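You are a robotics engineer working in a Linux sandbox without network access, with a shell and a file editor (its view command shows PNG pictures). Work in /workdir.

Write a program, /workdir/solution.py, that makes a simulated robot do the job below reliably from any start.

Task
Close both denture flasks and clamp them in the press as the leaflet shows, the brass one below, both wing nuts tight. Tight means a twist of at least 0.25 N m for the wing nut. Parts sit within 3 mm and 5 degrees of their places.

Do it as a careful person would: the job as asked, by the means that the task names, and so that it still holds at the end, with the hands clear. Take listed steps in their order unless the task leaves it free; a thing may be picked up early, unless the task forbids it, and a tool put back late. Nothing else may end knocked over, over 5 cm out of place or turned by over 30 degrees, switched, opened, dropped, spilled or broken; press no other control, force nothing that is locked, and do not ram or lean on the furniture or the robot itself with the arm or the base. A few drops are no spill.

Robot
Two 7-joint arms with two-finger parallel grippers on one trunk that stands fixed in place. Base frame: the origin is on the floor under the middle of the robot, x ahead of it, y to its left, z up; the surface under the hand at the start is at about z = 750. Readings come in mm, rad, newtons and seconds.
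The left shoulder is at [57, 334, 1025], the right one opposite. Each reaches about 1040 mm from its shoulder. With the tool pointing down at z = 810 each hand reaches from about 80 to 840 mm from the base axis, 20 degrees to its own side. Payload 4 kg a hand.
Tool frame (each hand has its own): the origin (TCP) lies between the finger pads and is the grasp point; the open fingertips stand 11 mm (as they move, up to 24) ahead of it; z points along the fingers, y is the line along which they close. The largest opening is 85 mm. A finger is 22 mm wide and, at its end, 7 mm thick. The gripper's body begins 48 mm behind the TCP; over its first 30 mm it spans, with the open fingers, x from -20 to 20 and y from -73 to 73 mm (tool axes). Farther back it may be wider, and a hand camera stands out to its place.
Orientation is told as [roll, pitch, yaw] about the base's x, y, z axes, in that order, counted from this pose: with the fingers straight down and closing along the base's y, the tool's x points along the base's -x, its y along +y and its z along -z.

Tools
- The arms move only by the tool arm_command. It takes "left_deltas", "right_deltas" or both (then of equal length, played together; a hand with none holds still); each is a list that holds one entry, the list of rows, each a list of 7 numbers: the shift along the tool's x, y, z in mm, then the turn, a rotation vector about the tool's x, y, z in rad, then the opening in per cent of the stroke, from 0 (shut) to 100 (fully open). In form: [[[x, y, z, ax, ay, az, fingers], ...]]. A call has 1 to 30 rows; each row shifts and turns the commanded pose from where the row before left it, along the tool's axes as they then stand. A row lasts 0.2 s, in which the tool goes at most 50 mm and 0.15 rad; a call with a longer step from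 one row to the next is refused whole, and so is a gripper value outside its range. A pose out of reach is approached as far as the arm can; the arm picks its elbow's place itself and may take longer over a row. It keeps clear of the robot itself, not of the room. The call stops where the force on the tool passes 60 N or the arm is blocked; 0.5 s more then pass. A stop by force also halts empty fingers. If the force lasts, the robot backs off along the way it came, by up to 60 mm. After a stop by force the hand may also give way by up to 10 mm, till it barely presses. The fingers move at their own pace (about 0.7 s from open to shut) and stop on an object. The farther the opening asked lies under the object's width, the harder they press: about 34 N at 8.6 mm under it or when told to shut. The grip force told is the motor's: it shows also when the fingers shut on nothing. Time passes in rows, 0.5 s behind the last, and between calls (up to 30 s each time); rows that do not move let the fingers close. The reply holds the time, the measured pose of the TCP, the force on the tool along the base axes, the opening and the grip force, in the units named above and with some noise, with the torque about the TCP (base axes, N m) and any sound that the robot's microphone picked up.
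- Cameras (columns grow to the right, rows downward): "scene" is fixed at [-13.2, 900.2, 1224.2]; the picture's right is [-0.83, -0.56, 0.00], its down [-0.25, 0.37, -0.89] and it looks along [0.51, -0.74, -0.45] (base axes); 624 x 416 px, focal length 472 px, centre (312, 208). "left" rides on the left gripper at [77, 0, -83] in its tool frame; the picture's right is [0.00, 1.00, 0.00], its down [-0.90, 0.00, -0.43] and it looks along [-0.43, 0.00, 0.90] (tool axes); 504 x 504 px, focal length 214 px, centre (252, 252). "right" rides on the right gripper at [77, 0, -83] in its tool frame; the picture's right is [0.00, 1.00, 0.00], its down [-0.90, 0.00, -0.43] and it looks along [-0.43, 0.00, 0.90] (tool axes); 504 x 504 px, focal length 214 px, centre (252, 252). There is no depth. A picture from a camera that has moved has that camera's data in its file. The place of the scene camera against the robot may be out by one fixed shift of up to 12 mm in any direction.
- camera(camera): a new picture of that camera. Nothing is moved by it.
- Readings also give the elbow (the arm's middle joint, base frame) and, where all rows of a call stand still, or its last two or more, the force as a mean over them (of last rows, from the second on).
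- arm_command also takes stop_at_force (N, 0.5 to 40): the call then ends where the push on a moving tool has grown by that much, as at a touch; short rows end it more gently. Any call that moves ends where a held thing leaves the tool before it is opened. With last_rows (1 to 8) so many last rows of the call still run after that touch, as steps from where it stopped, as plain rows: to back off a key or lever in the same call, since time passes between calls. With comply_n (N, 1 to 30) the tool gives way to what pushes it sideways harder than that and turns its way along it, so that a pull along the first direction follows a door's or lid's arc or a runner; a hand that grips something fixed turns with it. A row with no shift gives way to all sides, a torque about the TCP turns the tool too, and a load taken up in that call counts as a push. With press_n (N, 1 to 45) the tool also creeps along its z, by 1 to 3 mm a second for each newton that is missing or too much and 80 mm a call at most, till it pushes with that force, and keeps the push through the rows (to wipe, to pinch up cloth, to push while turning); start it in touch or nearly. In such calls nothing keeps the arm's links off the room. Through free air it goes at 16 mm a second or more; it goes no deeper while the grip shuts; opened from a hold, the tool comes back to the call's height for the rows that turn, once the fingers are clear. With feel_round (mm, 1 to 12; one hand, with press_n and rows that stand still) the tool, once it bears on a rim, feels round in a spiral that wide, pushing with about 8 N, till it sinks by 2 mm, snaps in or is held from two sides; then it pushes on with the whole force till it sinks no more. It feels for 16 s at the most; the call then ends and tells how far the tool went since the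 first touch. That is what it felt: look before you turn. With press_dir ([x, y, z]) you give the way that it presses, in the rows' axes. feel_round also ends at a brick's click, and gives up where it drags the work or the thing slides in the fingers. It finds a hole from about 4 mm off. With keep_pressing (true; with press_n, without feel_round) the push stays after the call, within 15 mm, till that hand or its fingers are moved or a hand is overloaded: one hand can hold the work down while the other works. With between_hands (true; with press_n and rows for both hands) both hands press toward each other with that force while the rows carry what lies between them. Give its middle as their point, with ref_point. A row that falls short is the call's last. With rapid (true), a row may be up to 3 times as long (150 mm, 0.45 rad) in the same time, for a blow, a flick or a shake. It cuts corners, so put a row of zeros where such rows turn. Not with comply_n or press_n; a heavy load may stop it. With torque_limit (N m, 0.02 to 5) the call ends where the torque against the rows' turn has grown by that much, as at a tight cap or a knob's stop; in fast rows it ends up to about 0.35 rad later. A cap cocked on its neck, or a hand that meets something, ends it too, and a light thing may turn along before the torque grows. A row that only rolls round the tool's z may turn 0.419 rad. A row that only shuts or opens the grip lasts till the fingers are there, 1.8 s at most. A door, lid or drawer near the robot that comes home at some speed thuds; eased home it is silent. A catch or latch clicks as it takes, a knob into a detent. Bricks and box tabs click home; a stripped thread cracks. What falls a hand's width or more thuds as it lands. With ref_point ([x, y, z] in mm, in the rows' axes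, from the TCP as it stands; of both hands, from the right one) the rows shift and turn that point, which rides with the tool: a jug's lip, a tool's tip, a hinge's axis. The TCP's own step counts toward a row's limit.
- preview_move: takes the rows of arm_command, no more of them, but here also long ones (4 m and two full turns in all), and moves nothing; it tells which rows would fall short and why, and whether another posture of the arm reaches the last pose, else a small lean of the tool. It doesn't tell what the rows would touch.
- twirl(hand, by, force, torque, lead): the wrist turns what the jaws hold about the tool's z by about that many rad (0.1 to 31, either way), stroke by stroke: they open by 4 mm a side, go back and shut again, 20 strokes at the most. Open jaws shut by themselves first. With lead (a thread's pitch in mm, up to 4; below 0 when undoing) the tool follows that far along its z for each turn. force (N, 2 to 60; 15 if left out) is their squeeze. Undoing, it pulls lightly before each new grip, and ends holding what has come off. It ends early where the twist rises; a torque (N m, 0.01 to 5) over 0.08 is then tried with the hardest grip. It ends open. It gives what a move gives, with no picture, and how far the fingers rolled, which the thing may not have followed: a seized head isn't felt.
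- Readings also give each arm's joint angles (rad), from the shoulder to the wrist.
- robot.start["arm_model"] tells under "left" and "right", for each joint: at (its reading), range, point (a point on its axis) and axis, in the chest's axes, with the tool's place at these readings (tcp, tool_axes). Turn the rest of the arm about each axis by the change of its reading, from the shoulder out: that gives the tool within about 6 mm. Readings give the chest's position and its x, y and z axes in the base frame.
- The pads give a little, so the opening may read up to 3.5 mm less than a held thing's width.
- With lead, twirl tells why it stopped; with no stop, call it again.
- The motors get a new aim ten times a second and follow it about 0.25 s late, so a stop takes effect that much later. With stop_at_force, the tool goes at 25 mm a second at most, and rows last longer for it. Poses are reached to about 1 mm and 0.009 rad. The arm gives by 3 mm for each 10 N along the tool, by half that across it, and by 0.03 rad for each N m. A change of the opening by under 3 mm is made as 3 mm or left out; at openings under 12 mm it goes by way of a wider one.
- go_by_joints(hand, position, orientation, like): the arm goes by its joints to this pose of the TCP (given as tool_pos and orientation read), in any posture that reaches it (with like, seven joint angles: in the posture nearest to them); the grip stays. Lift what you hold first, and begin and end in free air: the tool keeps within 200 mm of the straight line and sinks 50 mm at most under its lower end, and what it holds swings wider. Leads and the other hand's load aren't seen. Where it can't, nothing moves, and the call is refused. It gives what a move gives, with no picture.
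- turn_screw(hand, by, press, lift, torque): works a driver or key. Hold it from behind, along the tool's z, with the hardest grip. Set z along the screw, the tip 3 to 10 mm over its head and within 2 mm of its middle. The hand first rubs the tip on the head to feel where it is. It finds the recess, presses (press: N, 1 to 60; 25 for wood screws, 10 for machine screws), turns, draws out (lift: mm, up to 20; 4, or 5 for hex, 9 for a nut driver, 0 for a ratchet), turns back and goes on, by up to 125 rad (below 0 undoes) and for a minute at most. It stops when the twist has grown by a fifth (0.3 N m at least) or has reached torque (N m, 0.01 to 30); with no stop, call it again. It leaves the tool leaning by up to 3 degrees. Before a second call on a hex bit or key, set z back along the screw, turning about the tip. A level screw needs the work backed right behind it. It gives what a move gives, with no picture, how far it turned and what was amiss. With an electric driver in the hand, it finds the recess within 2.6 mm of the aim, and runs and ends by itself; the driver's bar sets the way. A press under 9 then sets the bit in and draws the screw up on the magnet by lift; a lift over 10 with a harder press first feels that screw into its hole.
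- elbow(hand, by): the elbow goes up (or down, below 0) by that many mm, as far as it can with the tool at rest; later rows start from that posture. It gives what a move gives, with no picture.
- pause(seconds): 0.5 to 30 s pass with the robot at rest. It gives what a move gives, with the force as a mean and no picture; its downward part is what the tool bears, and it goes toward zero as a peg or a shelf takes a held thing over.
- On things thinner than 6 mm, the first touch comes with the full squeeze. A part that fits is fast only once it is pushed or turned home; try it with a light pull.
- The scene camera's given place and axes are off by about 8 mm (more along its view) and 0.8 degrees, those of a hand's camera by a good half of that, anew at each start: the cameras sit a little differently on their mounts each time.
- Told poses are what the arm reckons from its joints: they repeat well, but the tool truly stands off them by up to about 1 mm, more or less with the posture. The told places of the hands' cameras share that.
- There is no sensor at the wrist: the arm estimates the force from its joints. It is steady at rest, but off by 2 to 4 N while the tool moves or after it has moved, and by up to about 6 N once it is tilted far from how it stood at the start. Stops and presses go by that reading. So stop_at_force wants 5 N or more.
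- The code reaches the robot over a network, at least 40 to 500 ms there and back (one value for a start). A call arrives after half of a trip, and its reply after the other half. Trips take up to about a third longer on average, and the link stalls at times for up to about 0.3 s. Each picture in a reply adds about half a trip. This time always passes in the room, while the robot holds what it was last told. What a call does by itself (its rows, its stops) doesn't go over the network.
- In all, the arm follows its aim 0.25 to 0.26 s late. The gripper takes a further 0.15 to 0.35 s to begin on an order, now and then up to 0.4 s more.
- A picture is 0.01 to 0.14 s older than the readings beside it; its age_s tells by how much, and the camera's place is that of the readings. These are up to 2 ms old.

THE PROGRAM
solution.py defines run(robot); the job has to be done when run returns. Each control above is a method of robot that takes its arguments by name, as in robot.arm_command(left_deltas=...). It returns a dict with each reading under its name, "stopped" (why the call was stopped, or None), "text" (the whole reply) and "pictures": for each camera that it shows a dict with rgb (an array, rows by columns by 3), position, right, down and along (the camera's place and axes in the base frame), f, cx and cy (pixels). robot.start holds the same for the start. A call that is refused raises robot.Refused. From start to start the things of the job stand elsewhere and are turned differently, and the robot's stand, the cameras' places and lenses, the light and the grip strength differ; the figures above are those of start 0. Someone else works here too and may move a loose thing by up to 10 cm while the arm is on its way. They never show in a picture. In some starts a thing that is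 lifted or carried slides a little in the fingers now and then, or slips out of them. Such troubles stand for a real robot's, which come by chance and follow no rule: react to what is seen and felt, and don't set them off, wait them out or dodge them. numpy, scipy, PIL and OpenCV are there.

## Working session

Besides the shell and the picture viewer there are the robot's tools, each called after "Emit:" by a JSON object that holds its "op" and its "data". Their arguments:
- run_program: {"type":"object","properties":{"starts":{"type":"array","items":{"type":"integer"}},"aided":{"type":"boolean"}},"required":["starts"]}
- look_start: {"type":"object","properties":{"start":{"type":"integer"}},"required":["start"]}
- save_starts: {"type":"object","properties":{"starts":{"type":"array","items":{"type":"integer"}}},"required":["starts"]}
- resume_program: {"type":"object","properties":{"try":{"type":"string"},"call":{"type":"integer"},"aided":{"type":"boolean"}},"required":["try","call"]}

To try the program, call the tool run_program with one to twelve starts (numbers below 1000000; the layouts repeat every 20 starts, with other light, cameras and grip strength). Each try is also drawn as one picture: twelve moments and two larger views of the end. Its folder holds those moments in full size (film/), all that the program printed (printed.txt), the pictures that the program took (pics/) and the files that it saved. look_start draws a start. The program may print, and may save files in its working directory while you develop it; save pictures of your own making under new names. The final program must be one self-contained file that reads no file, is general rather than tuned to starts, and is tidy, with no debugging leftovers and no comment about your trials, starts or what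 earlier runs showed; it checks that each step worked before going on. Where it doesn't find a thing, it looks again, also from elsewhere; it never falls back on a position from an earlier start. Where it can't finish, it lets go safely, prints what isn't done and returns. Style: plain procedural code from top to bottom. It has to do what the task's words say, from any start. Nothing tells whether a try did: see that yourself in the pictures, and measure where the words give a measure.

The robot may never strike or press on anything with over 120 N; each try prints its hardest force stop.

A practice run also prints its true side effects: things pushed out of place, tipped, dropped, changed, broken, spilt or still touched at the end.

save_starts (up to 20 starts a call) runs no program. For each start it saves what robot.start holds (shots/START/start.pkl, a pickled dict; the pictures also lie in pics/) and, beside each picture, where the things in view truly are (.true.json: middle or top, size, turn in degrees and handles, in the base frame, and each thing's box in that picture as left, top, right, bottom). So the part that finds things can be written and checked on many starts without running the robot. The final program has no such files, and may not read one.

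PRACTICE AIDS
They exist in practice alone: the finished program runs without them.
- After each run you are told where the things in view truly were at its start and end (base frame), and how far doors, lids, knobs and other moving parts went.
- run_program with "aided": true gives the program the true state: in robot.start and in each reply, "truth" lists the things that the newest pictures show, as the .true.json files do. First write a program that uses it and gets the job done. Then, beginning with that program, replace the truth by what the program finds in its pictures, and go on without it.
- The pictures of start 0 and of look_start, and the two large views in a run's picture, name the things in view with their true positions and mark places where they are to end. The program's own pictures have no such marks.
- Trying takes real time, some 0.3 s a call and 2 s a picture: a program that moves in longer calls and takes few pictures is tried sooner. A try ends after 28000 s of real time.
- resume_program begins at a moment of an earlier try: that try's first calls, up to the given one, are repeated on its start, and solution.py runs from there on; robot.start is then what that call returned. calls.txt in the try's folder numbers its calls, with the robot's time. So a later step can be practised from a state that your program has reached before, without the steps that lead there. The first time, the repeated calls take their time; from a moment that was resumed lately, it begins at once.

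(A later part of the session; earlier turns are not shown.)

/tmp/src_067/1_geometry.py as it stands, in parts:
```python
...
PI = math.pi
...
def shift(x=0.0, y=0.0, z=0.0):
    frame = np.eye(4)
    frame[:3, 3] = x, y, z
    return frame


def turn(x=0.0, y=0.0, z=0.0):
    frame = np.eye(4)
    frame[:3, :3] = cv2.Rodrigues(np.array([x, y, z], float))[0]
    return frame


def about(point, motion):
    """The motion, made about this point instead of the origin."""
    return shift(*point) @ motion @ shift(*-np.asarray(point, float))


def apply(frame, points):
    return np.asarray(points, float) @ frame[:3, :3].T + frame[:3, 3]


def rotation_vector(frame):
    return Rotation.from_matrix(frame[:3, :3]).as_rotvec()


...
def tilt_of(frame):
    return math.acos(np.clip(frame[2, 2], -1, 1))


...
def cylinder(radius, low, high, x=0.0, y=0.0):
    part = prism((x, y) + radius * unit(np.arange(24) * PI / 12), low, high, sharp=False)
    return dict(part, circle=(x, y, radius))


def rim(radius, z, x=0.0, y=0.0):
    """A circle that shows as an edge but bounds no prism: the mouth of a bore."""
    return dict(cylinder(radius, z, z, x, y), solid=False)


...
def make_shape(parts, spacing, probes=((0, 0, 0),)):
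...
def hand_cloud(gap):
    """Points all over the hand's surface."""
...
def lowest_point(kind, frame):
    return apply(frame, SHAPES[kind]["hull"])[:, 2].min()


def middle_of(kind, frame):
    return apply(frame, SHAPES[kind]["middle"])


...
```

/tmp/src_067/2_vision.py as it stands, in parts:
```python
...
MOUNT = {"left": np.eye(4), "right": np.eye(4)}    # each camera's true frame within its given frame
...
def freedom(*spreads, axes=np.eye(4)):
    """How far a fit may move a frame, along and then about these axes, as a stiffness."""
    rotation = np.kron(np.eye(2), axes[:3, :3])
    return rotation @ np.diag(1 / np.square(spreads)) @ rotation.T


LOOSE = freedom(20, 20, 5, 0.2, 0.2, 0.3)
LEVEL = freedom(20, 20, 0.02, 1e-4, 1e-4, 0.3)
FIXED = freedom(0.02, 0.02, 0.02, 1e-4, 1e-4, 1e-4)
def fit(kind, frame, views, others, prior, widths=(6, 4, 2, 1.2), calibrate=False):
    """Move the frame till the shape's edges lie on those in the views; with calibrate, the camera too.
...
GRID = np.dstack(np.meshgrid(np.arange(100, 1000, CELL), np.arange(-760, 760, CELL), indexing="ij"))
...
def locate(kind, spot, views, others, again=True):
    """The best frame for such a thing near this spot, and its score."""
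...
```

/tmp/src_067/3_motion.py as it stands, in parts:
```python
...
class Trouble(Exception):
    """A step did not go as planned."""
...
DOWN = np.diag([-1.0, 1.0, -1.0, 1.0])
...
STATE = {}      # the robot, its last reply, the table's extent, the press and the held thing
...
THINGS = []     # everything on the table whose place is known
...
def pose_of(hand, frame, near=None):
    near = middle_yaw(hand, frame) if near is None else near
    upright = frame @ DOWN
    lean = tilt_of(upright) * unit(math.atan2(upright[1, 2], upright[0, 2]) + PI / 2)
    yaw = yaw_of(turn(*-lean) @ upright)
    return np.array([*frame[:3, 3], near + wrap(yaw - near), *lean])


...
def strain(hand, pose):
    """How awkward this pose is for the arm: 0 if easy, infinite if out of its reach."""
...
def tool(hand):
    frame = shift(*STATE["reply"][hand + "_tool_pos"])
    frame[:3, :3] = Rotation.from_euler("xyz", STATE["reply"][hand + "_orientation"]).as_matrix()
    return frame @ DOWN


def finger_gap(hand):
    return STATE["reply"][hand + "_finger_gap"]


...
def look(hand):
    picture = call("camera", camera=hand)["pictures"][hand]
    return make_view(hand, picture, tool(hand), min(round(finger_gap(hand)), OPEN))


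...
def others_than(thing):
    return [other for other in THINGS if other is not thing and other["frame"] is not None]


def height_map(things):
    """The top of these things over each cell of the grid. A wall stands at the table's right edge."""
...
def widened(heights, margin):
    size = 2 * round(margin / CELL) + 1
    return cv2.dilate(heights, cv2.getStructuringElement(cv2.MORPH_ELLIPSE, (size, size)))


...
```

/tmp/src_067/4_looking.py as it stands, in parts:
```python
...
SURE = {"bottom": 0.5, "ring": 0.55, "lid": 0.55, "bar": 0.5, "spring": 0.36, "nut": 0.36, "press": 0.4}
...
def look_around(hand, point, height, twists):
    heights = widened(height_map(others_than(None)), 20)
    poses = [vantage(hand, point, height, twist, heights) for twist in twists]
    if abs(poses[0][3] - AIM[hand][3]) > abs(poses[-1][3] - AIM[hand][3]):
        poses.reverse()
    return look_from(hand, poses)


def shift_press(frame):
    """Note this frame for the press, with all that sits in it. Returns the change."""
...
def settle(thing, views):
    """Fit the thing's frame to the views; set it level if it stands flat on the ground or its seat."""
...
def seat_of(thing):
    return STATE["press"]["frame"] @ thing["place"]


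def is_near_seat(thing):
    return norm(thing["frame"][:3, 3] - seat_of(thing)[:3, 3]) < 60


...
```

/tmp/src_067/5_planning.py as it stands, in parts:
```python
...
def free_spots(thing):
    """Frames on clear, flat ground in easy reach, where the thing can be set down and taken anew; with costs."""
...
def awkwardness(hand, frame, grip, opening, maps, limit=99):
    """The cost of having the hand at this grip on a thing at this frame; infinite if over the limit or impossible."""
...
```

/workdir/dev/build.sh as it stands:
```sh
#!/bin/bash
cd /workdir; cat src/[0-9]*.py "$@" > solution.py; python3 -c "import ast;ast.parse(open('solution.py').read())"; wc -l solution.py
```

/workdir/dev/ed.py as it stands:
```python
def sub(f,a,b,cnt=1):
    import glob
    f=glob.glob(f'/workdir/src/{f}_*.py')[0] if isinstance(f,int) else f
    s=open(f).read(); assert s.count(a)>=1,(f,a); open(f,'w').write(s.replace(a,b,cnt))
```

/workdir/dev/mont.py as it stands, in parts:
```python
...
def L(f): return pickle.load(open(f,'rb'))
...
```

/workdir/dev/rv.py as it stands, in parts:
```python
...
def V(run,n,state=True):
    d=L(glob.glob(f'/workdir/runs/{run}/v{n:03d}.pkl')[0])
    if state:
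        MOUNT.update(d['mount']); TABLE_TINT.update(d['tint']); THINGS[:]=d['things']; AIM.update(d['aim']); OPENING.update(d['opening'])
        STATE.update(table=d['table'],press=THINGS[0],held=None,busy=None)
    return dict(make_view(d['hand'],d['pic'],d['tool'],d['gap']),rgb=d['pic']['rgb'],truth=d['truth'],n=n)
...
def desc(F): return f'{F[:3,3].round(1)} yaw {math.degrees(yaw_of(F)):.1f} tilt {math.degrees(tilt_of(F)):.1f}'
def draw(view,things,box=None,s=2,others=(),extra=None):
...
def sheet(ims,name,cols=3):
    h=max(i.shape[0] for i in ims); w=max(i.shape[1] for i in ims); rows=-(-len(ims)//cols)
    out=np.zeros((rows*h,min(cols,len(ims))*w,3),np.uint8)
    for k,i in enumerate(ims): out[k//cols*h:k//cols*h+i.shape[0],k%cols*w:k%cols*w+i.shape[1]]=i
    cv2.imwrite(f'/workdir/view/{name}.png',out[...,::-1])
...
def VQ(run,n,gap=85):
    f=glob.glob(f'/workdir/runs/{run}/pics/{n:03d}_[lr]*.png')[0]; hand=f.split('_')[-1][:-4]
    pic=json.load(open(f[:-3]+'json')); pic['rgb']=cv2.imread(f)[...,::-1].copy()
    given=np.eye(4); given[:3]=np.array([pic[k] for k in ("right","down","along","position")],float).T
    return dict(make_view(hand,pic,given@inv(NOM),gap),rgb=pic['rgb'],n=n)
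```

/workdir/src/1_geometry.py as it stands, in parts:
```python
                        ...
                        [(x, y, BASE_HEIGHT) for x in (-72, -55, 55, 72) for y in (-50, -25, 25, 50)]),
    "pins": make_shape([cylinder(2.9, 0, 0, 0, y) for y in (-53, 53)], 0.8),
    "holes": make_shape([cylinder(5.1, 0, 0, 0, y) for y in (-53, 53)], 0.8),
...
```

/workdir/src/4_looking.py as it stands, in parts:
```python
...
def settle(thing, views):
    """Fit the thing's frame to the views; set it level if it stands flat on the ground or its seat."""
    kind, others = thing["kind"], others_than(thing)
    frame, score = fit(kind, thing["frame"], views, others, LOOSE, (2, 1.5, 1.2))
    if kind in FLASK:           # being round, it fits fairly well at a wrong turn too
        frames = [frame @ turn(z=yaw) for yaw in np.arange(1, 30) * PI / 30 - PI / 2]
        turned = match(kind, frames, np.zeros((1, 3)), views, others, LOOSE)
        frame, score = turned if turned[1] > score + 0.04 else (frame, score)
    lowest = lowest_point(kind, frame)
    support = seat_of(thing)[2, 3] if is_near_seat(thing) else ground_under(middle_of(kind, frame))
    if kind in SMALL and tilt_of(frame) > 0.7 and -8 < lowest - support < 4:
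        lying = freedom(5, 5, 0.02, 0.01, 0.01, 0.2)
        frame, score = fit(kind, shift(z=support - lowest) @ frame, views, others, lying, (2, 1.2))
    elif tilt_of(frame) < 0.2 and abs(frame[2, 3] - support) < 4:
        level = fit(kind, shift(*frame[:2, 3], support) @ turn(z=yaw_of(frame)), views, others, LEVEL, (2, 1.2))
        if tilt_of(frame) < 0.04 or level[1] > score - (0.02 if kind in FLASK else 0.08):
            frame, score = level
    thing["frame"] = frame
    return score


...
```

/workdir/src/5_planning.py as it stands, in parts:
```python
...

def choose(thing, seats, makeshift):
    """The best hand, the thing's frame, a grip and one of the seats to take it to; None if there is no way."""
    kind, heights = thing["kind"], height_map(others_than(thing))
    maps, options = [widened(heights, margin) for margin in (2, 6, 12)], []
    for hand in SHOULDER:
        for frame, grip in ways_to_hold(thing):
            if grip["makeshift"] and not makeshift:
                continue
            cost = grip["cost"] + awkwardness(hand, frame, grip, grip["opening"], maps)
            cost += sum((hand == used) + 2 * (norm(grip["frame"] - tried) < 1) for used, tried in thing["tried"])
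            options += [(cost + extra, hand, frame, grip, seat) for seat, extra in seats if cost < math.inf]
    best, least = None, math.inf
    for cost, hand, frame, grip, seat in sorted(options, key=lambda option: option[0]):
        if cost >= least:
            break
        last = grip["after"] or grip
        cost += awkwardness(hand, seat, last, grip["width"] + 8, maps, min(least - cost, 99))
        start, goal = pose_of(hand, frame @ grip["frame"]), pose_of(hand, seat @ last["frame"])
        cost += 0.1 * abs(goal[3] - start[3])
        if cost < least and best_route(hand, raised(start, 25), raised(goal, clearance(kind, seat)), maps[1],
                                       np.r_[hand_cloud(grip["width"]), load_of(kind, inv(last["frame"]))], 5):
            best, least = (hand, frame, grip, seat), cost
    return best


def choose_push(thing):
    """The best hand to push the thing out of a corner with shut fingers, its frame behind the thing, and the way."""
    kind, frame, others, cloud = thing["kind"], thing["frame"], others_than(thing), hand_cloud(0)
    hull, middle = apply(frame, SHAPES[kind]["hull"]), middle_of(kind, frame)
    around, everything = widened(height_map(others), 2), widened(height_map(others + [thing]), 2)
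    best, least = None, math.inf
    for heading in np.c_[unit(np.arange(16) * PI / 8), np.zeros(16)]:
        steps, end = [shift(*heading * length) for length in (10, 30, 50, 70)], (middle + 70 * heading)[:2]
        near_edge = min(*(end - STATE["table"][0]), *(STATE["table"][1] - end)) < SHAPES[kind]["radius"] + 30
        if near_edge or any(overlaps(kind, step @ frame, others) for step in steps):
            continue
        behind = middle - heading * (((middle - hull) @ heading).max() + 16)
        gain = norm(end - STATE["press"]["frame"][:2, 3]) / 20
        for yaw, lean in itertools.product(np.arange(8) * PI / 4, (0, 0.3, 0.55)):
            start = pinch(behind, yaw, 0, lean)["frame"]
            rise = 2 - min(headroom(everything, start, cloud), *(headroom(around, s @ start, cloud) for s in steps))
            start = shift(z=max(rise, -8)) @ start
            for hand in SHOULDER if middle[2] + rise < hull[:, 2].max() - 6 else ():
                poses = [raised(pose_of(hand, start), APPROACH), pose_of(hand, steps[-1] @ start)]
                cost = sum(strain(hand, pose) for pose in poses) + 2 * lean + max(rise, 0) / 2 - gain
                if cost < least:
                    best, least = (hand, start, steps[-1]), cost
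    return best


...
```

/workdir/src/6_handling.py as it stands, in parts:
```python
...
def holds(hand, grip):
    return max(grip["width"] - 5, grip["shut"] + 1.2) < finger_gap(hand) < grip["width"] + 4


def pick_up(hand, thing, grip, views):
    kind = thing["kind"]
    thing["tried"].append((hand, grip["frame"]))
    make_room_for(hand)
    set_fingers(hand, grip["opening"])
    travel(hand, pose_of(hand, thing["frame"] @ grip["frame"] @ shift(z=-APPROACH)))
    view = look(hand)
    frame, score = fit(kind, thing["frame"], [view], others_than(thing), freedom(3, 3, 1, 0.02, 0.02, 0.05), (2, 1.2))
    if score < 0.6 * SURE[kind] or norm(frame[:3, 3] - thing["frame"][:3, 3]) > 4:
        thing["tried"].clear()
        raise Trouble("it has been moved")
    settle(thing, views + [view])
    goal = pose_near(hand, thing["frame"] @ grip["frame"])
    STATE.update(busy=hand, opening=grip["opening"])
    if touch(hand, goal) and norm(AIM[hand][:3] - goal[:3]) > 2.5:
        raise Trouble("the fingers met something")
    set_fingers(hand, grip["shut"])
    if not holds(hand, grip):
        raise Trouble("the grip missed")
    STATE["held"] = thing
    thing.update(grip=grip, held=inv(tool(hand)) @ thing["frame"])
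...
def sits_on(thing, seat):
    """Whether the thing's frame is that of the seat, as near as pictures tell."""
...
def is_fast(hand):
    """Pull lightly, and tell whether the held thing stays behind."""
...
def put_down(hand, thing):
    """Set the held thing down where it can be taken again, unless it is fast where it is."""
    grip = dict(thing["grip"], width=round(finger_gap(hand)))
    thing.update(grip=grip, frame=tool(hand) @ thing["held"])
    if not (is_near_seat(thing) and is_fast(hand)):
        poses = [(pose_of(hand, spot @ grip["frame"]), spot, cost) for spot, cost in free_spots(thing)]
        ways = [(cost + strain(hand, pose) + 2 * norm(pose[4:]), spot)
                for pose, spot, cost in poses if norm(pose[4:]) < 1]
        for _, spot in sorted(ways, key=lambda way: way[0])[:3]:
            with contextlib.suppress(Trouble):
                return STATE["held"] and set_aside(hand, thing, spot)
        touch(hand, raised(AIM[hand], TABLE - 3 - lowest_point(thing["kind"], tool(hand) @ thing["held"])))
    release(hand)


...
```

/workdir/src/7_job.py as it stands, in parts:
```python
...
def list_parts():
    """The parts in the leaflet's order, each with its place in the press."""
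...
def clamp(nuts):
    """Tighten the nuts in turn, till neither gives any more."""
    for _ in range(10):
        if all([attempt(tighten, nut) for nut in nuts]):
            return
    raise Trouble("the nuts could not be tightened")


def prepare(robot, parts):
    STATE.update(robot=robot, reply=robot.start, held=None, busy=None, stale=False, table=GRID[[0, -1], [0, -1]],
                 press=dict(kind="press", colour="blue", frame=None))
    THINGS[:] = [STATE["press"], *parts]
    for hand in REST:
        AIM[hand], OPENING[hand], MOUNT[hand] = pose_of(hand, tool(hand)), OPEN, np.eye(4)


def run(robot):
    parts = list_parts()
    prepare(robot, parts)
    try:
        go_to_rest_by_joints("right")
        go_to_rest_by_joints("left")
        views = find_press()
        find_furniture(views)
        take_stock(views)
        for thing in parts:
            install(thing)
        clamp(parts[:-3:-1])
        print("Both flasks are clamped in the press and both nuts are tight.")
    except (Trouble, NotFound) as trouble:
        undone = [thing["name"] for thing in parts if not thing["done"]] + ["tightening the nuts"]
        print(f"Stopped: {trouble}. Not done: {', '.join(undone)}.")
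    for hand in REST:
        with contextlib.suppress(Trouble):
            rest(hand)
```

```bash
cd /workdir && cat dev/ed.py && cat > /tmp/e.py <<'E'
exec(open('/workdir/dev/ed.py').read())
sub(1,'''    "pins": make_shape(''','''    "coils": make_shape([dict(cylinder(10.2, z, z + 11), edges=False) for z in (0, 11)]
                        + [rim(10.2, z) for z in (5, 9, 13, 17)], 1.5),
    "pins": make_shape(''')
sub(4,'''    lowest = lowest_point(kind, frame)
    support =''','''    if kind == "spring" and tilt_of(frame) > 0.7:       # lying, it looks square: only its coils tell its direction
        turned = fit(kind, about(middle_of(kind, frame), turn(z=PI / 2)) @ frame, views, others, LOOSE, (3, 2, 1.2))
        frame, score = max((frame, score), turned, key=lambda way: fit("coils", way[0], views, others, FIXED, (2,))[1])
    lowest = lowest_point(kind, frame)
    support =''')
sub(5,'''def choose(thing, seats, makeshift):
    """The best hand, the thing's frame, a grip and one of the seats to take it to; None if there is no way."""
    kind, heights = thing["kind"], height_map(others_than(thing))
    maps, options = [widened(heights, margin) for margin in (2, 6, 12)], []
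''','''def maps_around(thing):
    """Height maps of all other things, with growing margins."""
    heights = height_map(others_than(thing))
    return [widened(heights, margin) for margin in (2, 6, 12)]


def choose(thing, seats, makeshift):
    """The best hand, the thing's frame, a grip and one of the seats to take it to; None if there is no way."""
    kind, maps, options = thing["kind"], maps_around(thing), []
''')
sub(5,'''def choose_push(thing):''','''def spots_for_held(hand, thing):
    """The free spots, best first, at which the hand has room to set down what it holds."""
    grip, maps = thing["grip"], maps_around(thing)
    ways = [(cost + awkwardness(hand, shift(z=8) @ spot, grip, grip["width"] + 8, maps), spot)
            for spot, cost in free_spots(thing) if tilt_of(spot @ grip["frame"] @ DOWN) < 1]
    return [spot for cost, spot in sorted(ways, key=lambda way: way[0]) if cost < math.inf]


def choose_push(thing):''')
sub(6,'''    grip = dict(thing["grip"], width=round(finger_gap(hand)))
    thing.update(grip=grip, frame=tool(hand) @ thing["held"])
    if not (is_near_seat(thing) and is_fast(hand)):
        poses = [(pose_of(hand, spot @ grip["frame"]), spot, cost) for spot, cost in free_spots(thing)]
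        ways = [(cost + strain(hand, pose) + 2 * norm(pose[4:]), spot)
                for pose, spot, cost in poses if norm(pose[4:]) < 1]
        for _, spot in sorted(ways, key=lambda way: way[0])[:3]:
''','''    thing.update(grip=dict(thing["grip"], width=round(finger_gap(hand))), frame=tool(hand) @ thing["held"])
    if not (is_near_seat(thing) and is_fast(hand)):
        for spot in spots_for_held(hand, thing)[:3]:
''')
sub(6,'''    view = look(hand)
    frame, score = fit(kind, thing["frame"], [view], others_than(thing), freedom(3, 3, 1, 0.02, 0.02, 0.05), (2, 1.2))
    if score < 0.6 * SURE[kind] or norm(frame[:3, 3] - thing["frame"][:3, 3]) > 4:
        thing["tried"].clear()
        raise Trouble("it has been moved")
    settle(thing, views + [view])
''','''    view, planned = look(hand), thing["frame"]
    frame, score = fit(kind, planned, [view], others_than(thing), freedom(3, 3, 1, 0.02, 0.02, 0.05), (2, 1.2))
    if score < 0.6 * SURE[kind] or norm(frame[:3, 3] - planned[:3, 3]) > 4:
        thing["tried"].clear()
        raise Trouble("it has been moved")
    settle(thing, views + [view])
    if norm(rotation_vector(inv(planned) @ thing["frame"])) > 0.7:
        raise Trouble("it lies otherwise than it seemed")
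''')
sub(7,'''def prepare(robot, parts):''','''def check_stack(lid):
    """Look whether the upper lid is still on its seat: it shows any knock that the flasks have had."""
    press = STATE["press"]
    for twists in ((-0.7, 0.7), (-1.7, 0, 1.7)):
        views = look_around("left", seat_of(lid)[:3, 3], 1020, twists)
        shift_press(fit("press", press["frame"], views, others_than(press), LEVEL)[0])
        if settle(lid, views) > 0.6 * SURE["lid"] and sits_on(lid, seat_of(lid)):
            return
    raise Trouble("the flasks are out of line")


def prepare(robot, parts):''')
sub(7,'''        clamp(parts[:-3:-1])
''','''        clamp(parts[:-3:-1])
        check_stack(parts[5])
''')
sub(7,'["tightening the nuts"]','["clamping the flasks"]')
E
python3 /tmp/e.py && cat > /tmp/c.py <<'E'
exec(open('/workdir/dev/rv.py').read())
import os
for run,groups in (('060_start154',[(131,132),(131,132,133)]),('057_start134',[(70,71),(75,76),(75,76,77)]),('057_start135',[(74,75),(74,75,76)]),('052_start110',[(137,138)]),('052_start117',[(133,134),(133,134,135)]),('052_start111',[(141,142)]),('060_start155',[(135,136)])):
    for g in groups:
        vs=[V(run,n) for n in g]
        t=[t for t in THINGS if 'done' in t and not t['done']][0]; F=t['frame']; out=[]
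        for a in (0,PI/2):
            t['frame']=about(middle_of('spring',F),turn(z=a))@F
            s=settle(t,vs); ax=t['frame'][:3,2]; out.append(f"{math.degrees(math.atan2(ax[1],ax[0]))%180:.0f} s{s:.2f} {middle_of('spring',t['frame']).round(1)}")
        print(run,g,*out,sep=' | ')
# put-down spots
vs=V('060_start154',150); t=[t for t in THINGS if 'done' in t and not t['done']][0]; hand=vs['hand']
t0=time.time(); sp=spots_for_held(hand,t); print(len(sp),len(free_spots(t)),time.time()-t0,[desc(s) for s in sp[:3]],desc(THINGS[0]['frame']))
for run in ('060_start151','060_start152','060_start155','060_start157','057_start134','052_start118'):
  seen=set()
  for f in sorted(glob.glob(f'/workdir/runs/{run}/v*.pkl')):
    d=L(f); cur=[t for t in d['things'] if 'done' in t and not t['done']]
    if cur and 'grip' in cur[0] and cur[0]['frame'] is not None and d['opening'][d['hand']]==cur[0]['grip']['shut'] and d['gap']>3:
        k=(cur[0]['name'],cur[0]['grip']['frame'].round(1).tobytes())
        if k in seen: continue
        seen.add(k); v=V(run,int(f[-7:-4])); t=[t for t in THINGS if 'done' in t and not t['done']][0]
        t.update(grip=dict(t['grip'],width=d['gap']),frame=v['tool']@t['held'])
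        print(f"{t['name']}:{len(spots_for_held(d['hand'],t))}/{len(free_spots(t))}",end='  ')
  print()
E
python3 /tmp/c.py
```

```text
def sub(f,a,b,cnt=1):
    import glob
    f=glob.glob(f'/workdir/src/{f}_*.py')[0] if isinstance(f,int) else f
    s=open(f).read(); assert s.count(a)>=1,(f,a); open(f,'w').write(s.replace(a,b,cnt))
060_start154 | (131, 132) | 94 s0.44 [369.2 503.  760.5] | 94 s0.41 [369.2 503.  760.9]
060_start154 | (131, 132, 133) | 94 s0.43 [369.2 502.9 760.4] | 94 s0.43 [369.2 503.  760.8]
057_start134 | (70, 71) | 95 s0.50 [370.  504.  760.3] | 94 s0.49 [369.9 503.9 760.2]
057_start134 | (75, 76) | 138 s0.49 [433.4 543.2 760.6] | 138 s0.48 [433.4 543.2 761. ]
057_start134 | (75, 76, 77) | 138 s0.58 [433.4 543.4 760.3] | 138 s0.58 [433.4 543.4 760.2]
057_start135 | (74, 75) | 96 s0.47 [403.5 450.9 760.4] | 96 s0.43 [403.5 450.9 760.8]
057_start135 | (74, 75, 76) | 96 s0.50 [403.2 450.8 760.2] | 94 s0.38 [403.4 451.8 762.1]
052_start110 | (137, 138) | 129 s0.44 [334.6 -36.2 760.7] | 129 s0.44 [334.6 -36.2 760.8]
052_start117 | (133, 134) | 76 s0.49 [350.2 147.6 761.1] | 76 s0.49 [350.1 147.6 761.1]
052_start117 | (133, 134, 135) | 76 s0.49 [349.4 147.7 761. ] | 76 s0.49 [349.4 147.7 761. ]
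052_start111 | (141, 142) | 44 s0.45 [300.8 160.4 760.3] | 43 s0.39 [302.  160.6 761.6]
060_start155 | (135, 136) | 95 s0.49 [403.4 450.5 760.4] | 95 s0.50 [403.3 450.5 760.3]
26 64 1.1863551139831543 ['[430.  20. 750.] yaw 0.1 tilt 0.0', '[430.  50. 750.] yaw 0.1 tilt 0.0', '[400.  50. 750.] yaw 0.1 tilt 0.0'] [583.2  54.3 750. ] yaw -89.9 tilt 0.0
brass bottom:55/64  brass bottom:54/64  brass ring:52/64  brass ring:48/64  brass lid:53/64  alloy bottom:0/64  alloy ring:18/64  alloy ring:45/64  alloy lid:55/64  alloy lid:29/64  bar:56/64  bar:14/64  first spring:47/64  second spring:51/64  first nut:55/64  second nut:52/64  
brass bottom:35/64  brass bottom:14/64  brass bottom:26/64  brass ring:44/64  brass ring:28/64  brass lid:52/64  brass lid:35/64  alloy bottom:56/64  alloy bottom:0/64  alloy bottom:56/64  alloy ring:24/64  alloy ring:52/64  alloy lid:52/64  alloy lid:52/128  alloy lid:11/128  bar:28/64  bar:28/64  bar:26/64  first spring:41/64  second spring:51/64  first nut:54/64  second nut:55/64  
brass bottom:52/64  brass ring:53/64  brass lid:52/64  brass lid:9/64  alloy bottom:48/64  alloy bottom:50/128  alloy bottom:29/128  alloy ring:44/64  alloy lid:44/64  alloy lid:20/64  bar:49/64  bar:7/64  first spring:51/64  first spring:45/64  second spring:71/192  second spring:39/64  first nut:51/64  first nut:52/64  second nut:55/64  second nut:53/64  
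brass bottom:50/64  brass bottom:27/64  brass ring:52/64  brass lid:24/64  brass lid:48/64  alloy bottom:28/64  alloy bottom:35/64  alloy ring:52/64  alloy ring:0/64  alloy ring:49/64  alloy lid:47/64  alloy lid:22/64  alloy lid:43/64  bar:7/64  bar:34/64  first spring:45/64  second spring:47/64  second spring:40/64  second spring:44/64  first nut:40/64  first nut:93/384  first nut:53/64  second nut:52/64  second nut:53/64  second nut:52/64  
brass bottom:33/64  brass ring:56/64  brass lid:52/64  alloy bottom:53/64  alloy ring:42/64  alloy lid:49/64  bar:24/64  first spring:53/64  second spring:56/192  first nut:54/64  second nut:48/64  
brass bottom:55/64  brass bottom:0/64  brass ring:54/64  brass ring:52/64  brass lid:56/64  alloy bottom:39/64  alloy ring:55/64  alloy ring:15/64  alloy lid:49/64  bar:48/64  first spring:52/64  first spring:6/64  second spring:53/64  second spring:44/192  first nut:53/64  first nut:53/64  second nut:54/64  second nut:106/384  second nut:146/384  second nut:52/64  
```

```bash
cd /workdir && cat > /tmp/c.py <<'E'
exec(open('/workdir/dev/rv.py').read())
for run in ('060_start151','060_start152','060_start157','052_start118'):
  seen=set()
  for f in sorted(glob.glob(f'/workdir/runs/{run}/v*.pkl')):
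    d=L(f); cur=[t for t in d['things'] if 'done' in t and not t['done']]
    if cur and 'grip' in cur[0] and cur[0]['frame'] is not None and d['opening'][d['hand']]==cur[0]['grip']['shut'] and d['gap']>3:
        k=(cur[0]['name'],cur[0]['grip']['frame'].round(1).tobytes())
        if k in seen: continue
        seen.add(k); v=V(run,int(f[-7:-4])); t=[t for t in THINGS if 'done' in t and not t['done']][0]; hand=d['hand']
        t.update(grip=dict(t['grip'],width=d['gap']),frame=v['tool']@t['held'])
        n=len(spots_for_held(hand,t))
        if n<10:
            g=t['grip']; poses=[pose_of(hand,s@g['frame']) for s,c in free_spots(t)]
            print(run,f[-7:-4],t['name'],hand,n,'old ok',sum(norm(p[4:])<1 and strain(hand,p)<99 for p in poses),'lean',norm(poses[0][4:]).round(2),'ear',g['by_ear'],'gap',d['gap'],'low',[apply(s@g['frame'],hand_cloud(d['gap']))[:,2].min().round(1) for s,c in free_spots(t)[:1]],desc(t['frame']))
E
python3 /tmp/c.py
```

```text
060_start151 070 alloy bottom left 0 old ok 0 lean 0.0 ear False gap 61 low [np.float64(783.1)] [ 312.4 -108.4  783.1] yaw -95.1 tilt 0.0
060_start152 078 alloy bottom left 0 old ok 0 lean 1.14 ear True gap 18 low [np.float64(731.0)] [420.7  53.  831.2] yaw -85.7 tilt 65.4
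060_start157 083 alloy ring left 0 old ok 0 lean 1.54 ear True gap 18 low [np.float64(668.5)] [407.  129.6 844.6] yaw -96.1 tilt 77.5
060_start157 135 bar left 7 old ok 7 lean 0.0 ear False gap 40 low [np.float64(759.5)] [423.4 -76.3 782.9] yaw 66.9 tilt 0.1
052_start118 022 brass bottom right 0 old ok 0 lean 0.0 ear False gap 60 low [np.float64(782.9)] [375.8 225.3 785.8] yaw -75.0 tilt 15.1
052_start118 090 first spring right 6 old ok 7 lean 0.0 ear False gap 20 low [np.float64(760.0)] [393.  199.2 775.3] yaw -2.6 tilt 0.1
```

```bash
cd /workdir && dev/build.sh && awk 'length>120' solution.py; python3 -m pyflakes solution.py 2>&1 | head; python3 -c "import ast;ast.parse(open('solution.py').read())"; wc -l solution.py
```

```text
1900 solution.py
python3.13: No module named pyflakes
1900 solution.py
```

Emit:
{"op": "run_program", "data": {"starts": [174,194,195,214]}}

```text
start 174: the program ran to its end; ended at 1041 s after 447 calls; force stops 0; side effects: none; picture: runs/068_start174/film.png
truly, at the start (base frame, mm): flask press middle [583.0, 55.0, 843.0], turned -90.0 degrees; brass flask bottom middle [424.0, 103.0, 770.0], turned -9.0 degrees; brass flask ring middle [681.0, 408.0, 774.0], turned 81.0 degrees; brass flask lid middle [580.0, 241.0, 766.0], turned -32.0 degrees; alloy flask bottom middle [347.0, -121.0, 778.0], turned 5.0 degrees; alloy flask ring middle [485.0, -116.0, 775.0], turned -91.0 degrees; alloy flask lid middle [615.0, -301.0, 766.0], turned -103.0 degrees; pressure bar middle [372.0, -286.0, 768.0], turned -97.0 degrees; press spring middle [638.0, 534.0, 761.0], turned 97.0 degrees; press spring middle [369.0, 503.0, 760.0], turned -176.0 degrees; wing nut middle [409.0, 412.0, 771.0], turned 112.0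 degrees; wing nut middle [344.0, -4.0, 763.0], turned 151.0 degrees; left flask board middle [505.0, 340.0, 760.0], turned -90.0 degrees; right flask board middle [508.0, -193.0, 758.0], turned -92.0 degrees; flask press leaflet middle [797.0, 48.0, 883.0], turned -89.0 degrees
truly, at the end (base frame, mm): flask press middle [583.0, 55.0, 843.0], turned -90.0 degrees; brass flask bottom middle [583.0, 54.0, 786.0], turned -90.0 degrees; brass flask ring middle [584.0, 54.0, 807.0], turned -90.0 degrees; brass flask lid middle [584.0, 55.0, 826.0], turned -90.0 degrees; alloy flask bottom middle [584.0, 55.0, 848.0], turned -90.0 degrees; alloy flask ring middle [584.0, 54.0, 869.0], turned -90.0 degrees; alloy flask lid middle [584.0, 54.0, 888.0], turned -90.0 degrees; pressure bar middle [584.0, 55.0, 896.0], turned 90.0 degrees; press spring middle [583.0, 120.0, 913.0], turned 93.0 degrees; press spring middle [584.0, -12.0, 913.0], turned 13.0 degrees; wing nut middle [583.0, -11.0, 937.0], turned 134.0 degrees; wing nut middle [583.0, 121.0, 937.0], turned -164.0 degrees; left flask board middle [505.0, 340.0, 760.0], turned -90.0 degrees; right flask board middle [508.0, -193.0, 758.0], turned -92.0 degrees
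Both flasks are clamped in the press and both nuts are tight.

start 194: the program ran to its end; ended at 1034 s after 459 calls; force stops 0; side effects: none; picture: runs/068_start194/film.png
truly, at the start (base frame, mm): flask press middle [583.0, 55.0, 843.0], turned -90.0 degrees; brass flask bottom middle [424.0, 103.0, 770.0], turned -9.0 degrees; brass flask ring middle [682.0, 408.0, 774.0], turned 81.0 degrees; brass flask lid middle [580.0, 241.0, 766.0], turned -32.0 degrees; alloy flask bottom middle [347.0, -121.0, 778.0], turned 5.0 degrees; alloy flask ring middle [485.0, -116.0, 775.0], turned -91.0 degrees; alloy flask lid middle [615.0, -301.0, 766.0], turned -103.0 degrees; pressure bar middle [372.0, -286.0, 768.0], turned -97.0 degrees; press spring middle [638.0, 534.0, 761.0], turned 97.0 degrees; press spring middle [370.0, 503.0, 760.0], turned -176.0 degrees; wing nut middle [409.0, 412.0, 771.0], turned 112.0 degrees; wing nut middle [344.0, -4.0, 763.0], turned 151.0 degrees; left flask board middle [505.0, 340.0, 760.0], turned -90.0 degrees; right flask board middle [508.0, -194.0, 758.0], turned -92.0 degrees
truly, at the end (base frame, mm): flask press middle [583.0, 55.0, 843.0], turned -90.0 degrees; brass flask bottom middle [584.0, 55.0, 786.0], turned -90.0 degrees; brass flask ring middle [583.0, 54.0, 807.0], turned -90.0 degrees; brass flask lid middle [583.0, 54.0, 826.0], turned -90.0 degrees; alloy flask bottom middle [584.0, 54.0, 848.0], turned -90.0 degrees; alloy flask ring middle [583.0, 54.0, 869.0], turned -90.0 degrees; alloy flask lid middle [583.0, 55.0, 888.0], turned -90.0 degrees; pressure bar middle [583.0, 55.0, 896.0], turned 90.0 degrees; press spring middle [583.0, 120.0, 913.0], turned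 93.0 degrees; press spring middle [583.0, -12.0, 913.0], turned 16.0 degrees; wing nut middle [583.0, -11.0, 937.0], turned 168.0 degrees; wing nut middle [583.0, 121.0, 937.0], turned 129.0 degrees; left flask board middle [505.0, 340.0, 760.0], turned -90.0 degrees; right flask board middle [508.0, -194.0, 758.0], turned -92.0 degrees
Both flasks are clamped in the press and both nuts are tight.

start 195: the program ran to its end; ended at 1253 s after 492 calls; force stops 0; side effects: none; picture: runs/068_start195/film.png
truly, at the start (base frame, mm): flask press middle [585.0, 22.0, 843.0], turned -100.0 degrees; brass flask bottom middle [419.0, 284.0, 778.0], turned -88.0 degrees; brass flask ring middle [638.0, 337.0, 775.0], turned -95.0 degrees; brass flask lid middle [603.0, 205.0, 766.0], turned 80.0 degrees; alloy flask bottom middle [352.0, -108.0, 777.0], turned -34.0 degrees; alloy flask ring middle [576.0, -193.0, 775.0], turned -91.0 degrees; alloy flask lid middle [595.0, -413.0, 765.0], turned 149.0 degrees; pressure bar middle [434.0, -358.0, 771.0], turned 134.0 degrees; press spring middle [393.0, 0.0, 761.0], turned -130.0 degrees; press spring middle [403.0, 451.0, 760.0], turned 5.0 degrees; wing nut middle [375.0, 91.0, 763.0], turned 65.0 degrees; wing nut middle [323.0, 249.0, 763.0], turned -90.0 degrees; right flask board middle [491.0, -262.0, 758.0], turned -91.0 degrees; left flask board middle [505.0, 290.0, 760.0], turned -90.0 degrees; flask press leaflet middle [817.0, 26.0, 883.0], turned -87.0 degrees
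truly, at the end (base frame, mm): flask press middle [585.0, 22.0, 843.0], turned -100.0 degrees; brass flask bottom middle [585.0, 22.0, 786.0], turned -100.0 degrees; brass flask ring middle [585.0, 21.0, 807.0], turned -100.0 degrees; brass flask lid middle [585.0, 21.0, 826.0], turned 80.0 degrees; alloy flask bottom middle [586.0, 21.0, 848.0], turned -100.0 degrees; alloy flask ring middle [585.0, 21.0, 869.0], turned -100.0 degrees; alloy flask lid middle [586.0, 21.0, 888.0], turned -100.0 degrees; pressure bar middle [585.0, 21.0, 896.0], turned -100.0 degrees; press spring middle [596.0, 86.0, 913.0], turned -145.0 degrees; wing nut middle [573.0, -43.0, 936.0], turned -68.0 degrees; wing nut middle [596.0, 87.0, 937.0], turned 40.0 degrees; right flask board middle [491.0, -262.0, 758.0], turned -91.0 degrees; left flask board middle [505.0, 290.0, 760.0], turned -90.0 degrees
first nut: it has been moved
Both flasks are clamped in the press and both nuts are tight.

start 214: the program ran to its end; ended at 1333 s after 492 calls; force stops 0; side effects: none; picture: runs/068_start214/film.png
truly, at the start (base frame, mm): flask press middle [583.0, 55.0, 843.0], turned -90.0 degrees; brass flask bottom middle [424.0, 103.0, 770.0], turned -9.0 degrees; brass flask ring middle [682.0, 408.0, 774.0], turned 81.0 degrees; brass flask lid middle [580.0, 241.0, 766.0], turned -32.0 degrees; alloy flask bottom middle [347.0, -121.0, 778.0], turned 5.0 degrees; alloy flask ring middle [485.0, -116.0, 775.0], turned -91.0 degrees; alloy flask lid middle [615.0, -301.0, 766.0], turned -103.0 degrees; pressure bar middle [372.0, -286.0, 768.0], turned -97.0 degrees; press spring middle [638.0, 534.0, 761.0], turned 97.0 degrees; press spring middle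 [370.0, 503.0, 760.0], turned -176.0 degrees; wing nut middle [409.0, 412.0, 771.0], turned 112.0 degrees; wing nut middle [344.0, -4.0, 763.0], turned 151.0 degrees; left flask board middle [505.0, 340.0, 760.0], turned -90.0 degrees; right flask board middle [508.0, -194.0, 758.0], turned -92.0 degrees; flask press leaflet middle [797.0, 47.0, 883.0], turned -89.0 degrees
truly, at the end (base frame, mm): flask press middle [583.0, 55.0, 843.0], turned -90.0 degrees; brass flask bottom middle [584.0, 55.0, 786.0], turned -90.0 degrees; brass flask ring middle [584.0, 55.0, 807.0], turned 90.0 degrees; brass flask lid middle [585.0, 55.0, 826.0], turned -90.0 degrees; alloy flask bottom middle [585.0, 55.0, 848.0], turned -90.0 degrees; alloy flask ring middle [585.0, 55.0, 869.0], turned -90.0 degrees; alloy flask lid middle [584.0, 55.0, 888.0], turned -90.0 degrees; pressure bar middle [584.0, 55.0, 896.0], turned 90.0 degrees; press spring middle [582.0, 121.0, 913.0], turned 94.0 degrees; press spring middle [583.0, -11.0, 913.0], turned 21.0 degrees; wing nut middle [583.0, -11.0, 937.0], turned -177.0 degrees; wing nut middle [583.0, 121.0, 936.0], turned 104.0 degrees; left flask board middle [505.0, 340.0, 760.0], turned -90.0 degrees; right flask board middle [508.0, -194.0, 758.0], turned -92.0 degrees
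brass bottom: it has slipped out of the fingers
bar: it has slipped out of the fingers
Both flasks are clamped in the press and both nuts are tight.
```

```bash
cd /workdir && cat > /tmp/a.py <<'E'
exec(open('/workdir/dev/rv.py').read())
def test(run,cal,ns,xy):
    MOUNT.update(left=np.eye(4))
    vs=[VQ(run,n) for n in cal]
    fr,s=locate('press',np.array(xy),vs[-3:],[])
    fr,s=fit('press',fr,vs,[],LEVEL,(8,5,3,2,1.2,1),calibrate=True)
    parts=list_parts(); STATE.update(press=dict(kind='press',frame=fr),table=GRID[[0,-1],[0,-1]],held=None); THINGS[:]=[STATE['press'],*parts]
    for p in parts: p.update(done=True,frame=seat_of(p))
    views=[VQ(run,n) for n in ns]; press=STATE['press']; lid=parts[5]
    f,s=fit("press", press["frame"], views, others_than(press), LEVEL); shift_press(f)
    sc=settle(lid,views); print(run,'press',round(s,2),'lid',round(sc,2),desc(inv(seat_of(lid))@lid['frame']),sits_on(lid,seat_of(lid)))
    return [draw(v,[('lid',lid['frame'])],s=1,others=others_than(lid)) for v in views]
def left(run): return sorted(int(f[-12:-9]) for f in glob.glob(f'/workdir/runs/{run}/pics/*_left.png'))[1:]
def cal(run):
    l=left(run); return l[:7]
ims=test('067_start174',(6,9,11,14,44,47,49),(308,311),(583,55.))
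for run,xy in (('068_start195',(585,22.)),('068_start214',(583,55.))):
    l=left(run); print(l[:9],l[-4:]); ims+=test(run,l[:7],l[-2:],xy)
sheet(ims,'a',3)
E
python3 /tmp/a.py; ls runs/068_start195/film
```

```text
067_start174 press 0.76 lid 0.52 [-15.    8.2   0. ] yaw 87.7 tilt 0.0 False
[6, 9, 11, 14, 39, 41, 44, 47, 49] [502, 528, 537, 540]
068_start195 press 0.83 lid 0.74 [ 0.7  0.7 -0. ] yaw -0.3 tilt 0.0 True
[6, 9, 11, 14, 40, 43, 46, 49, 51] [511, 532, 541, 543]
068_start214 press 0.78 lid 0.7 [-0.4  1.   0. ] yaw -0.0 tilt 0.0 True
00_0s.png
01_46s.png
02_76s.png
03_151s.png
04_228s.png
05_286s.png
06_418s.png
07_532s.png
08_734s.png
09_1009s.png
10_1120s.png
11_1253s.png
```

View /workdir/view/a.png

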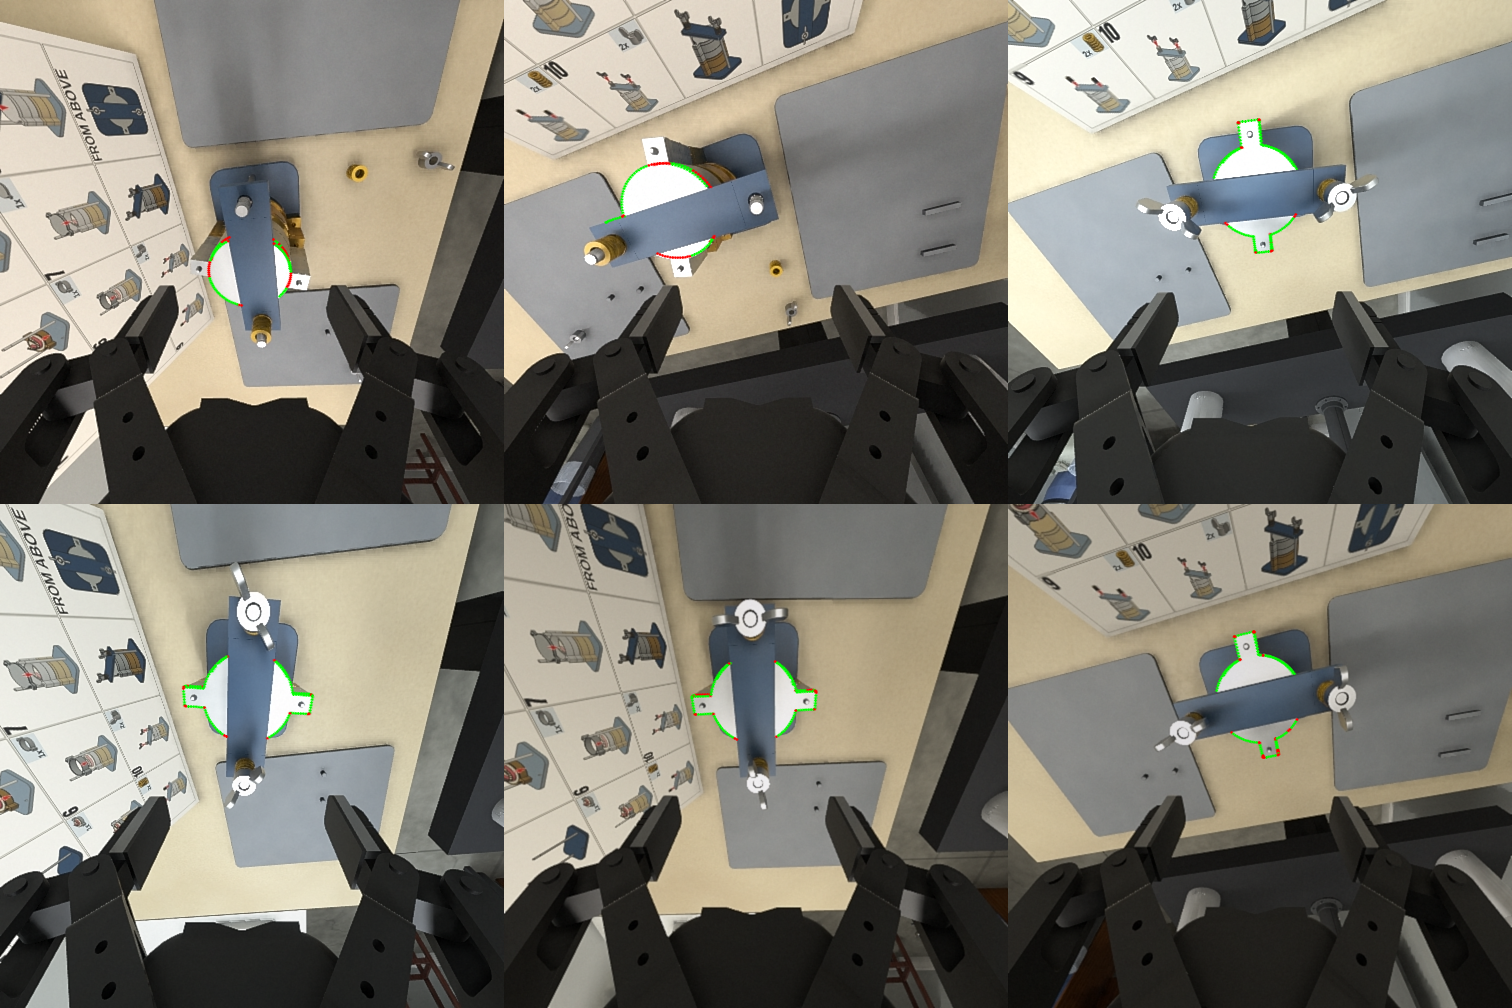

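View /workdir/runs/068_start195/film.png

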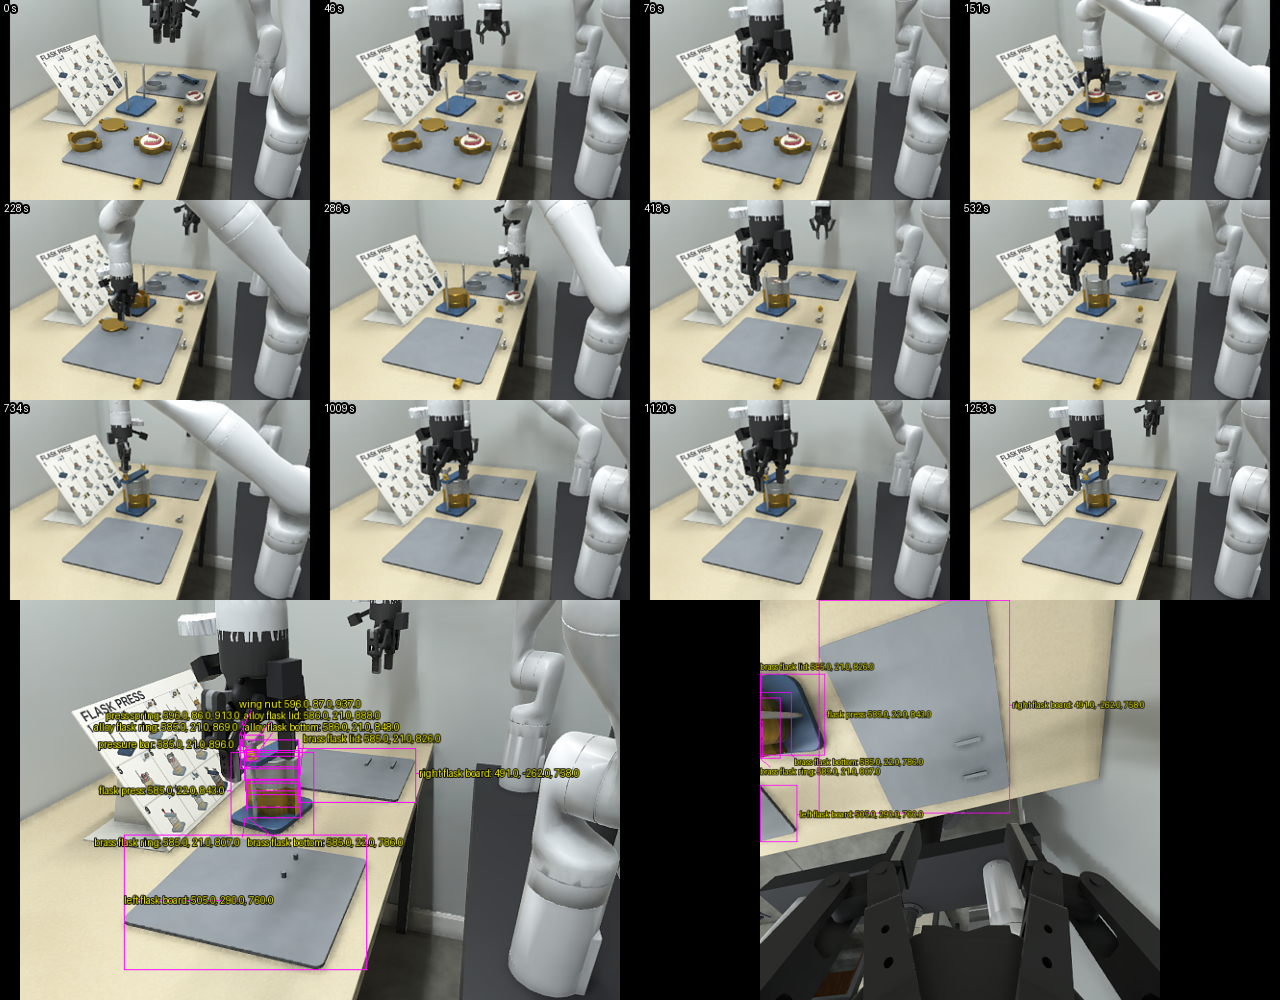

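```bash
cd /workdir && cat > /tmp/e.py <<'E'
exec(open('/workdir/dev/ed.py').read())
sub(7,'''        if settle(lid, views) > 0.6 * SURE["lid"] and sits_on(lid, seat_of(lid)):
''','''        lid["frame"], score = fit("lid", seat_of(lid), views, others_than(lid), LOOSE, (4, 2, 1.2))
        if score > 0.6 * SURE["lid"] and sits_on(lid, seat_of(lid)):
''')
E
python3 /tmp/e.py; sed -i 's/sc=settle(lid,views);/lid["frame"], sc = fit("lid", seat_of(lid), views, others_than(lid), LOOSE, (4, 2, 1.2));/; s/for run,xy in (/for run,xy in (("068_start174",(583,55.)),("068_start194",(583,55.)),/' /tmp/a.py; python3 /tmp/a.py | grep press; dev/build.sh; awk 'length>120' solution.py; rm -rf /tmp/src_069; cp -r src /tmp/src_069
```

```text
067_start174 press 0.76 lid 0.23 [-3.   4.5  7.8] yaw 1.5 tilt 24.8 False
068_start174 press 0.83 lid 0.74 [ 0.6  0.8 -0.6] yaw 0.3 tilt 0.8 True
068_start194 press 0.8 lid 0.72 [-0.   0.3  0.3] yaw 0.1 tilt 1.7 True
068_start195 press 0.83 lid 0.74 [ 0.7  0.8 -0.5] yaw -0.4 tilt 1.2 True
068_start214 press 0.78 lid 0.7 [-0.2  1.   0.3] yaw 0.0 tilt 1.3 True
1901 solution.py
```

```bash
cd /workdir && sed -i 's/others_than(lid), LOOSE, (4, 2, 1.2))/others_than(lid), LEVEL, (4, 2, 1.2))/' src/7_job.py /tmp/a.py; python3 /tmp/a.py | grep press; dev/build.sh; awk 'length>120' solution.py; rm -rf /tmp/src_069; cp -r src /tmp/src_069; grep -n -A11 "def check_stack" solution.py
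```

```text
067_start174 press 0.76 lid 0.17 [0.6 2.  0. ] yaw 4.2 tilt 0.0 False
068_start174 press 0.83 lid 0.74 [ 0.5  0.8 -0. ] yaw 0.3 tilt 0.0 True
068_start194 press 0.8 lid 0.71 [-0.2  0.3  0. ] yaw 0.1 tilt 0.0 True
068_start195 press 0.83 lid 0.74 [ 0.7  0.7 -0. ] yaw -0.3 tilt 0.0 True
068_start214 press 0.78 lid 0.7 [-0.4  1.   0. ] yaw -0.0 tilt 0.0 True
1901 solution.py
1862:def check_stack(lid):
1863-    """Look whether the upper lid is still on its seat: it shows any knock that the flasks have had."""
1864-    press = STATE["press"]
1865-    for twists in ((-0.7, 0.7), (-1.7, 0, 1.7)):
1866-        views = look_around("left", seat_of(lid)[:3, 3], 1020, twists)
1867-        shift_press(fit("press", press["frame"], views, others_than(press), LEVEL)[0])
1868-        lid["frame"], score = fit("lid", seat_of(lid), views, others_than(lid), LEVEL, (4, 2, 1.2))
1869-        if score > 0.6 * SURE["lid"] and sits_on(lid, seat_of(lid)):
1870-            return
1871-    raise Trouble("the flasks are out of line")
1872-
1873-
```

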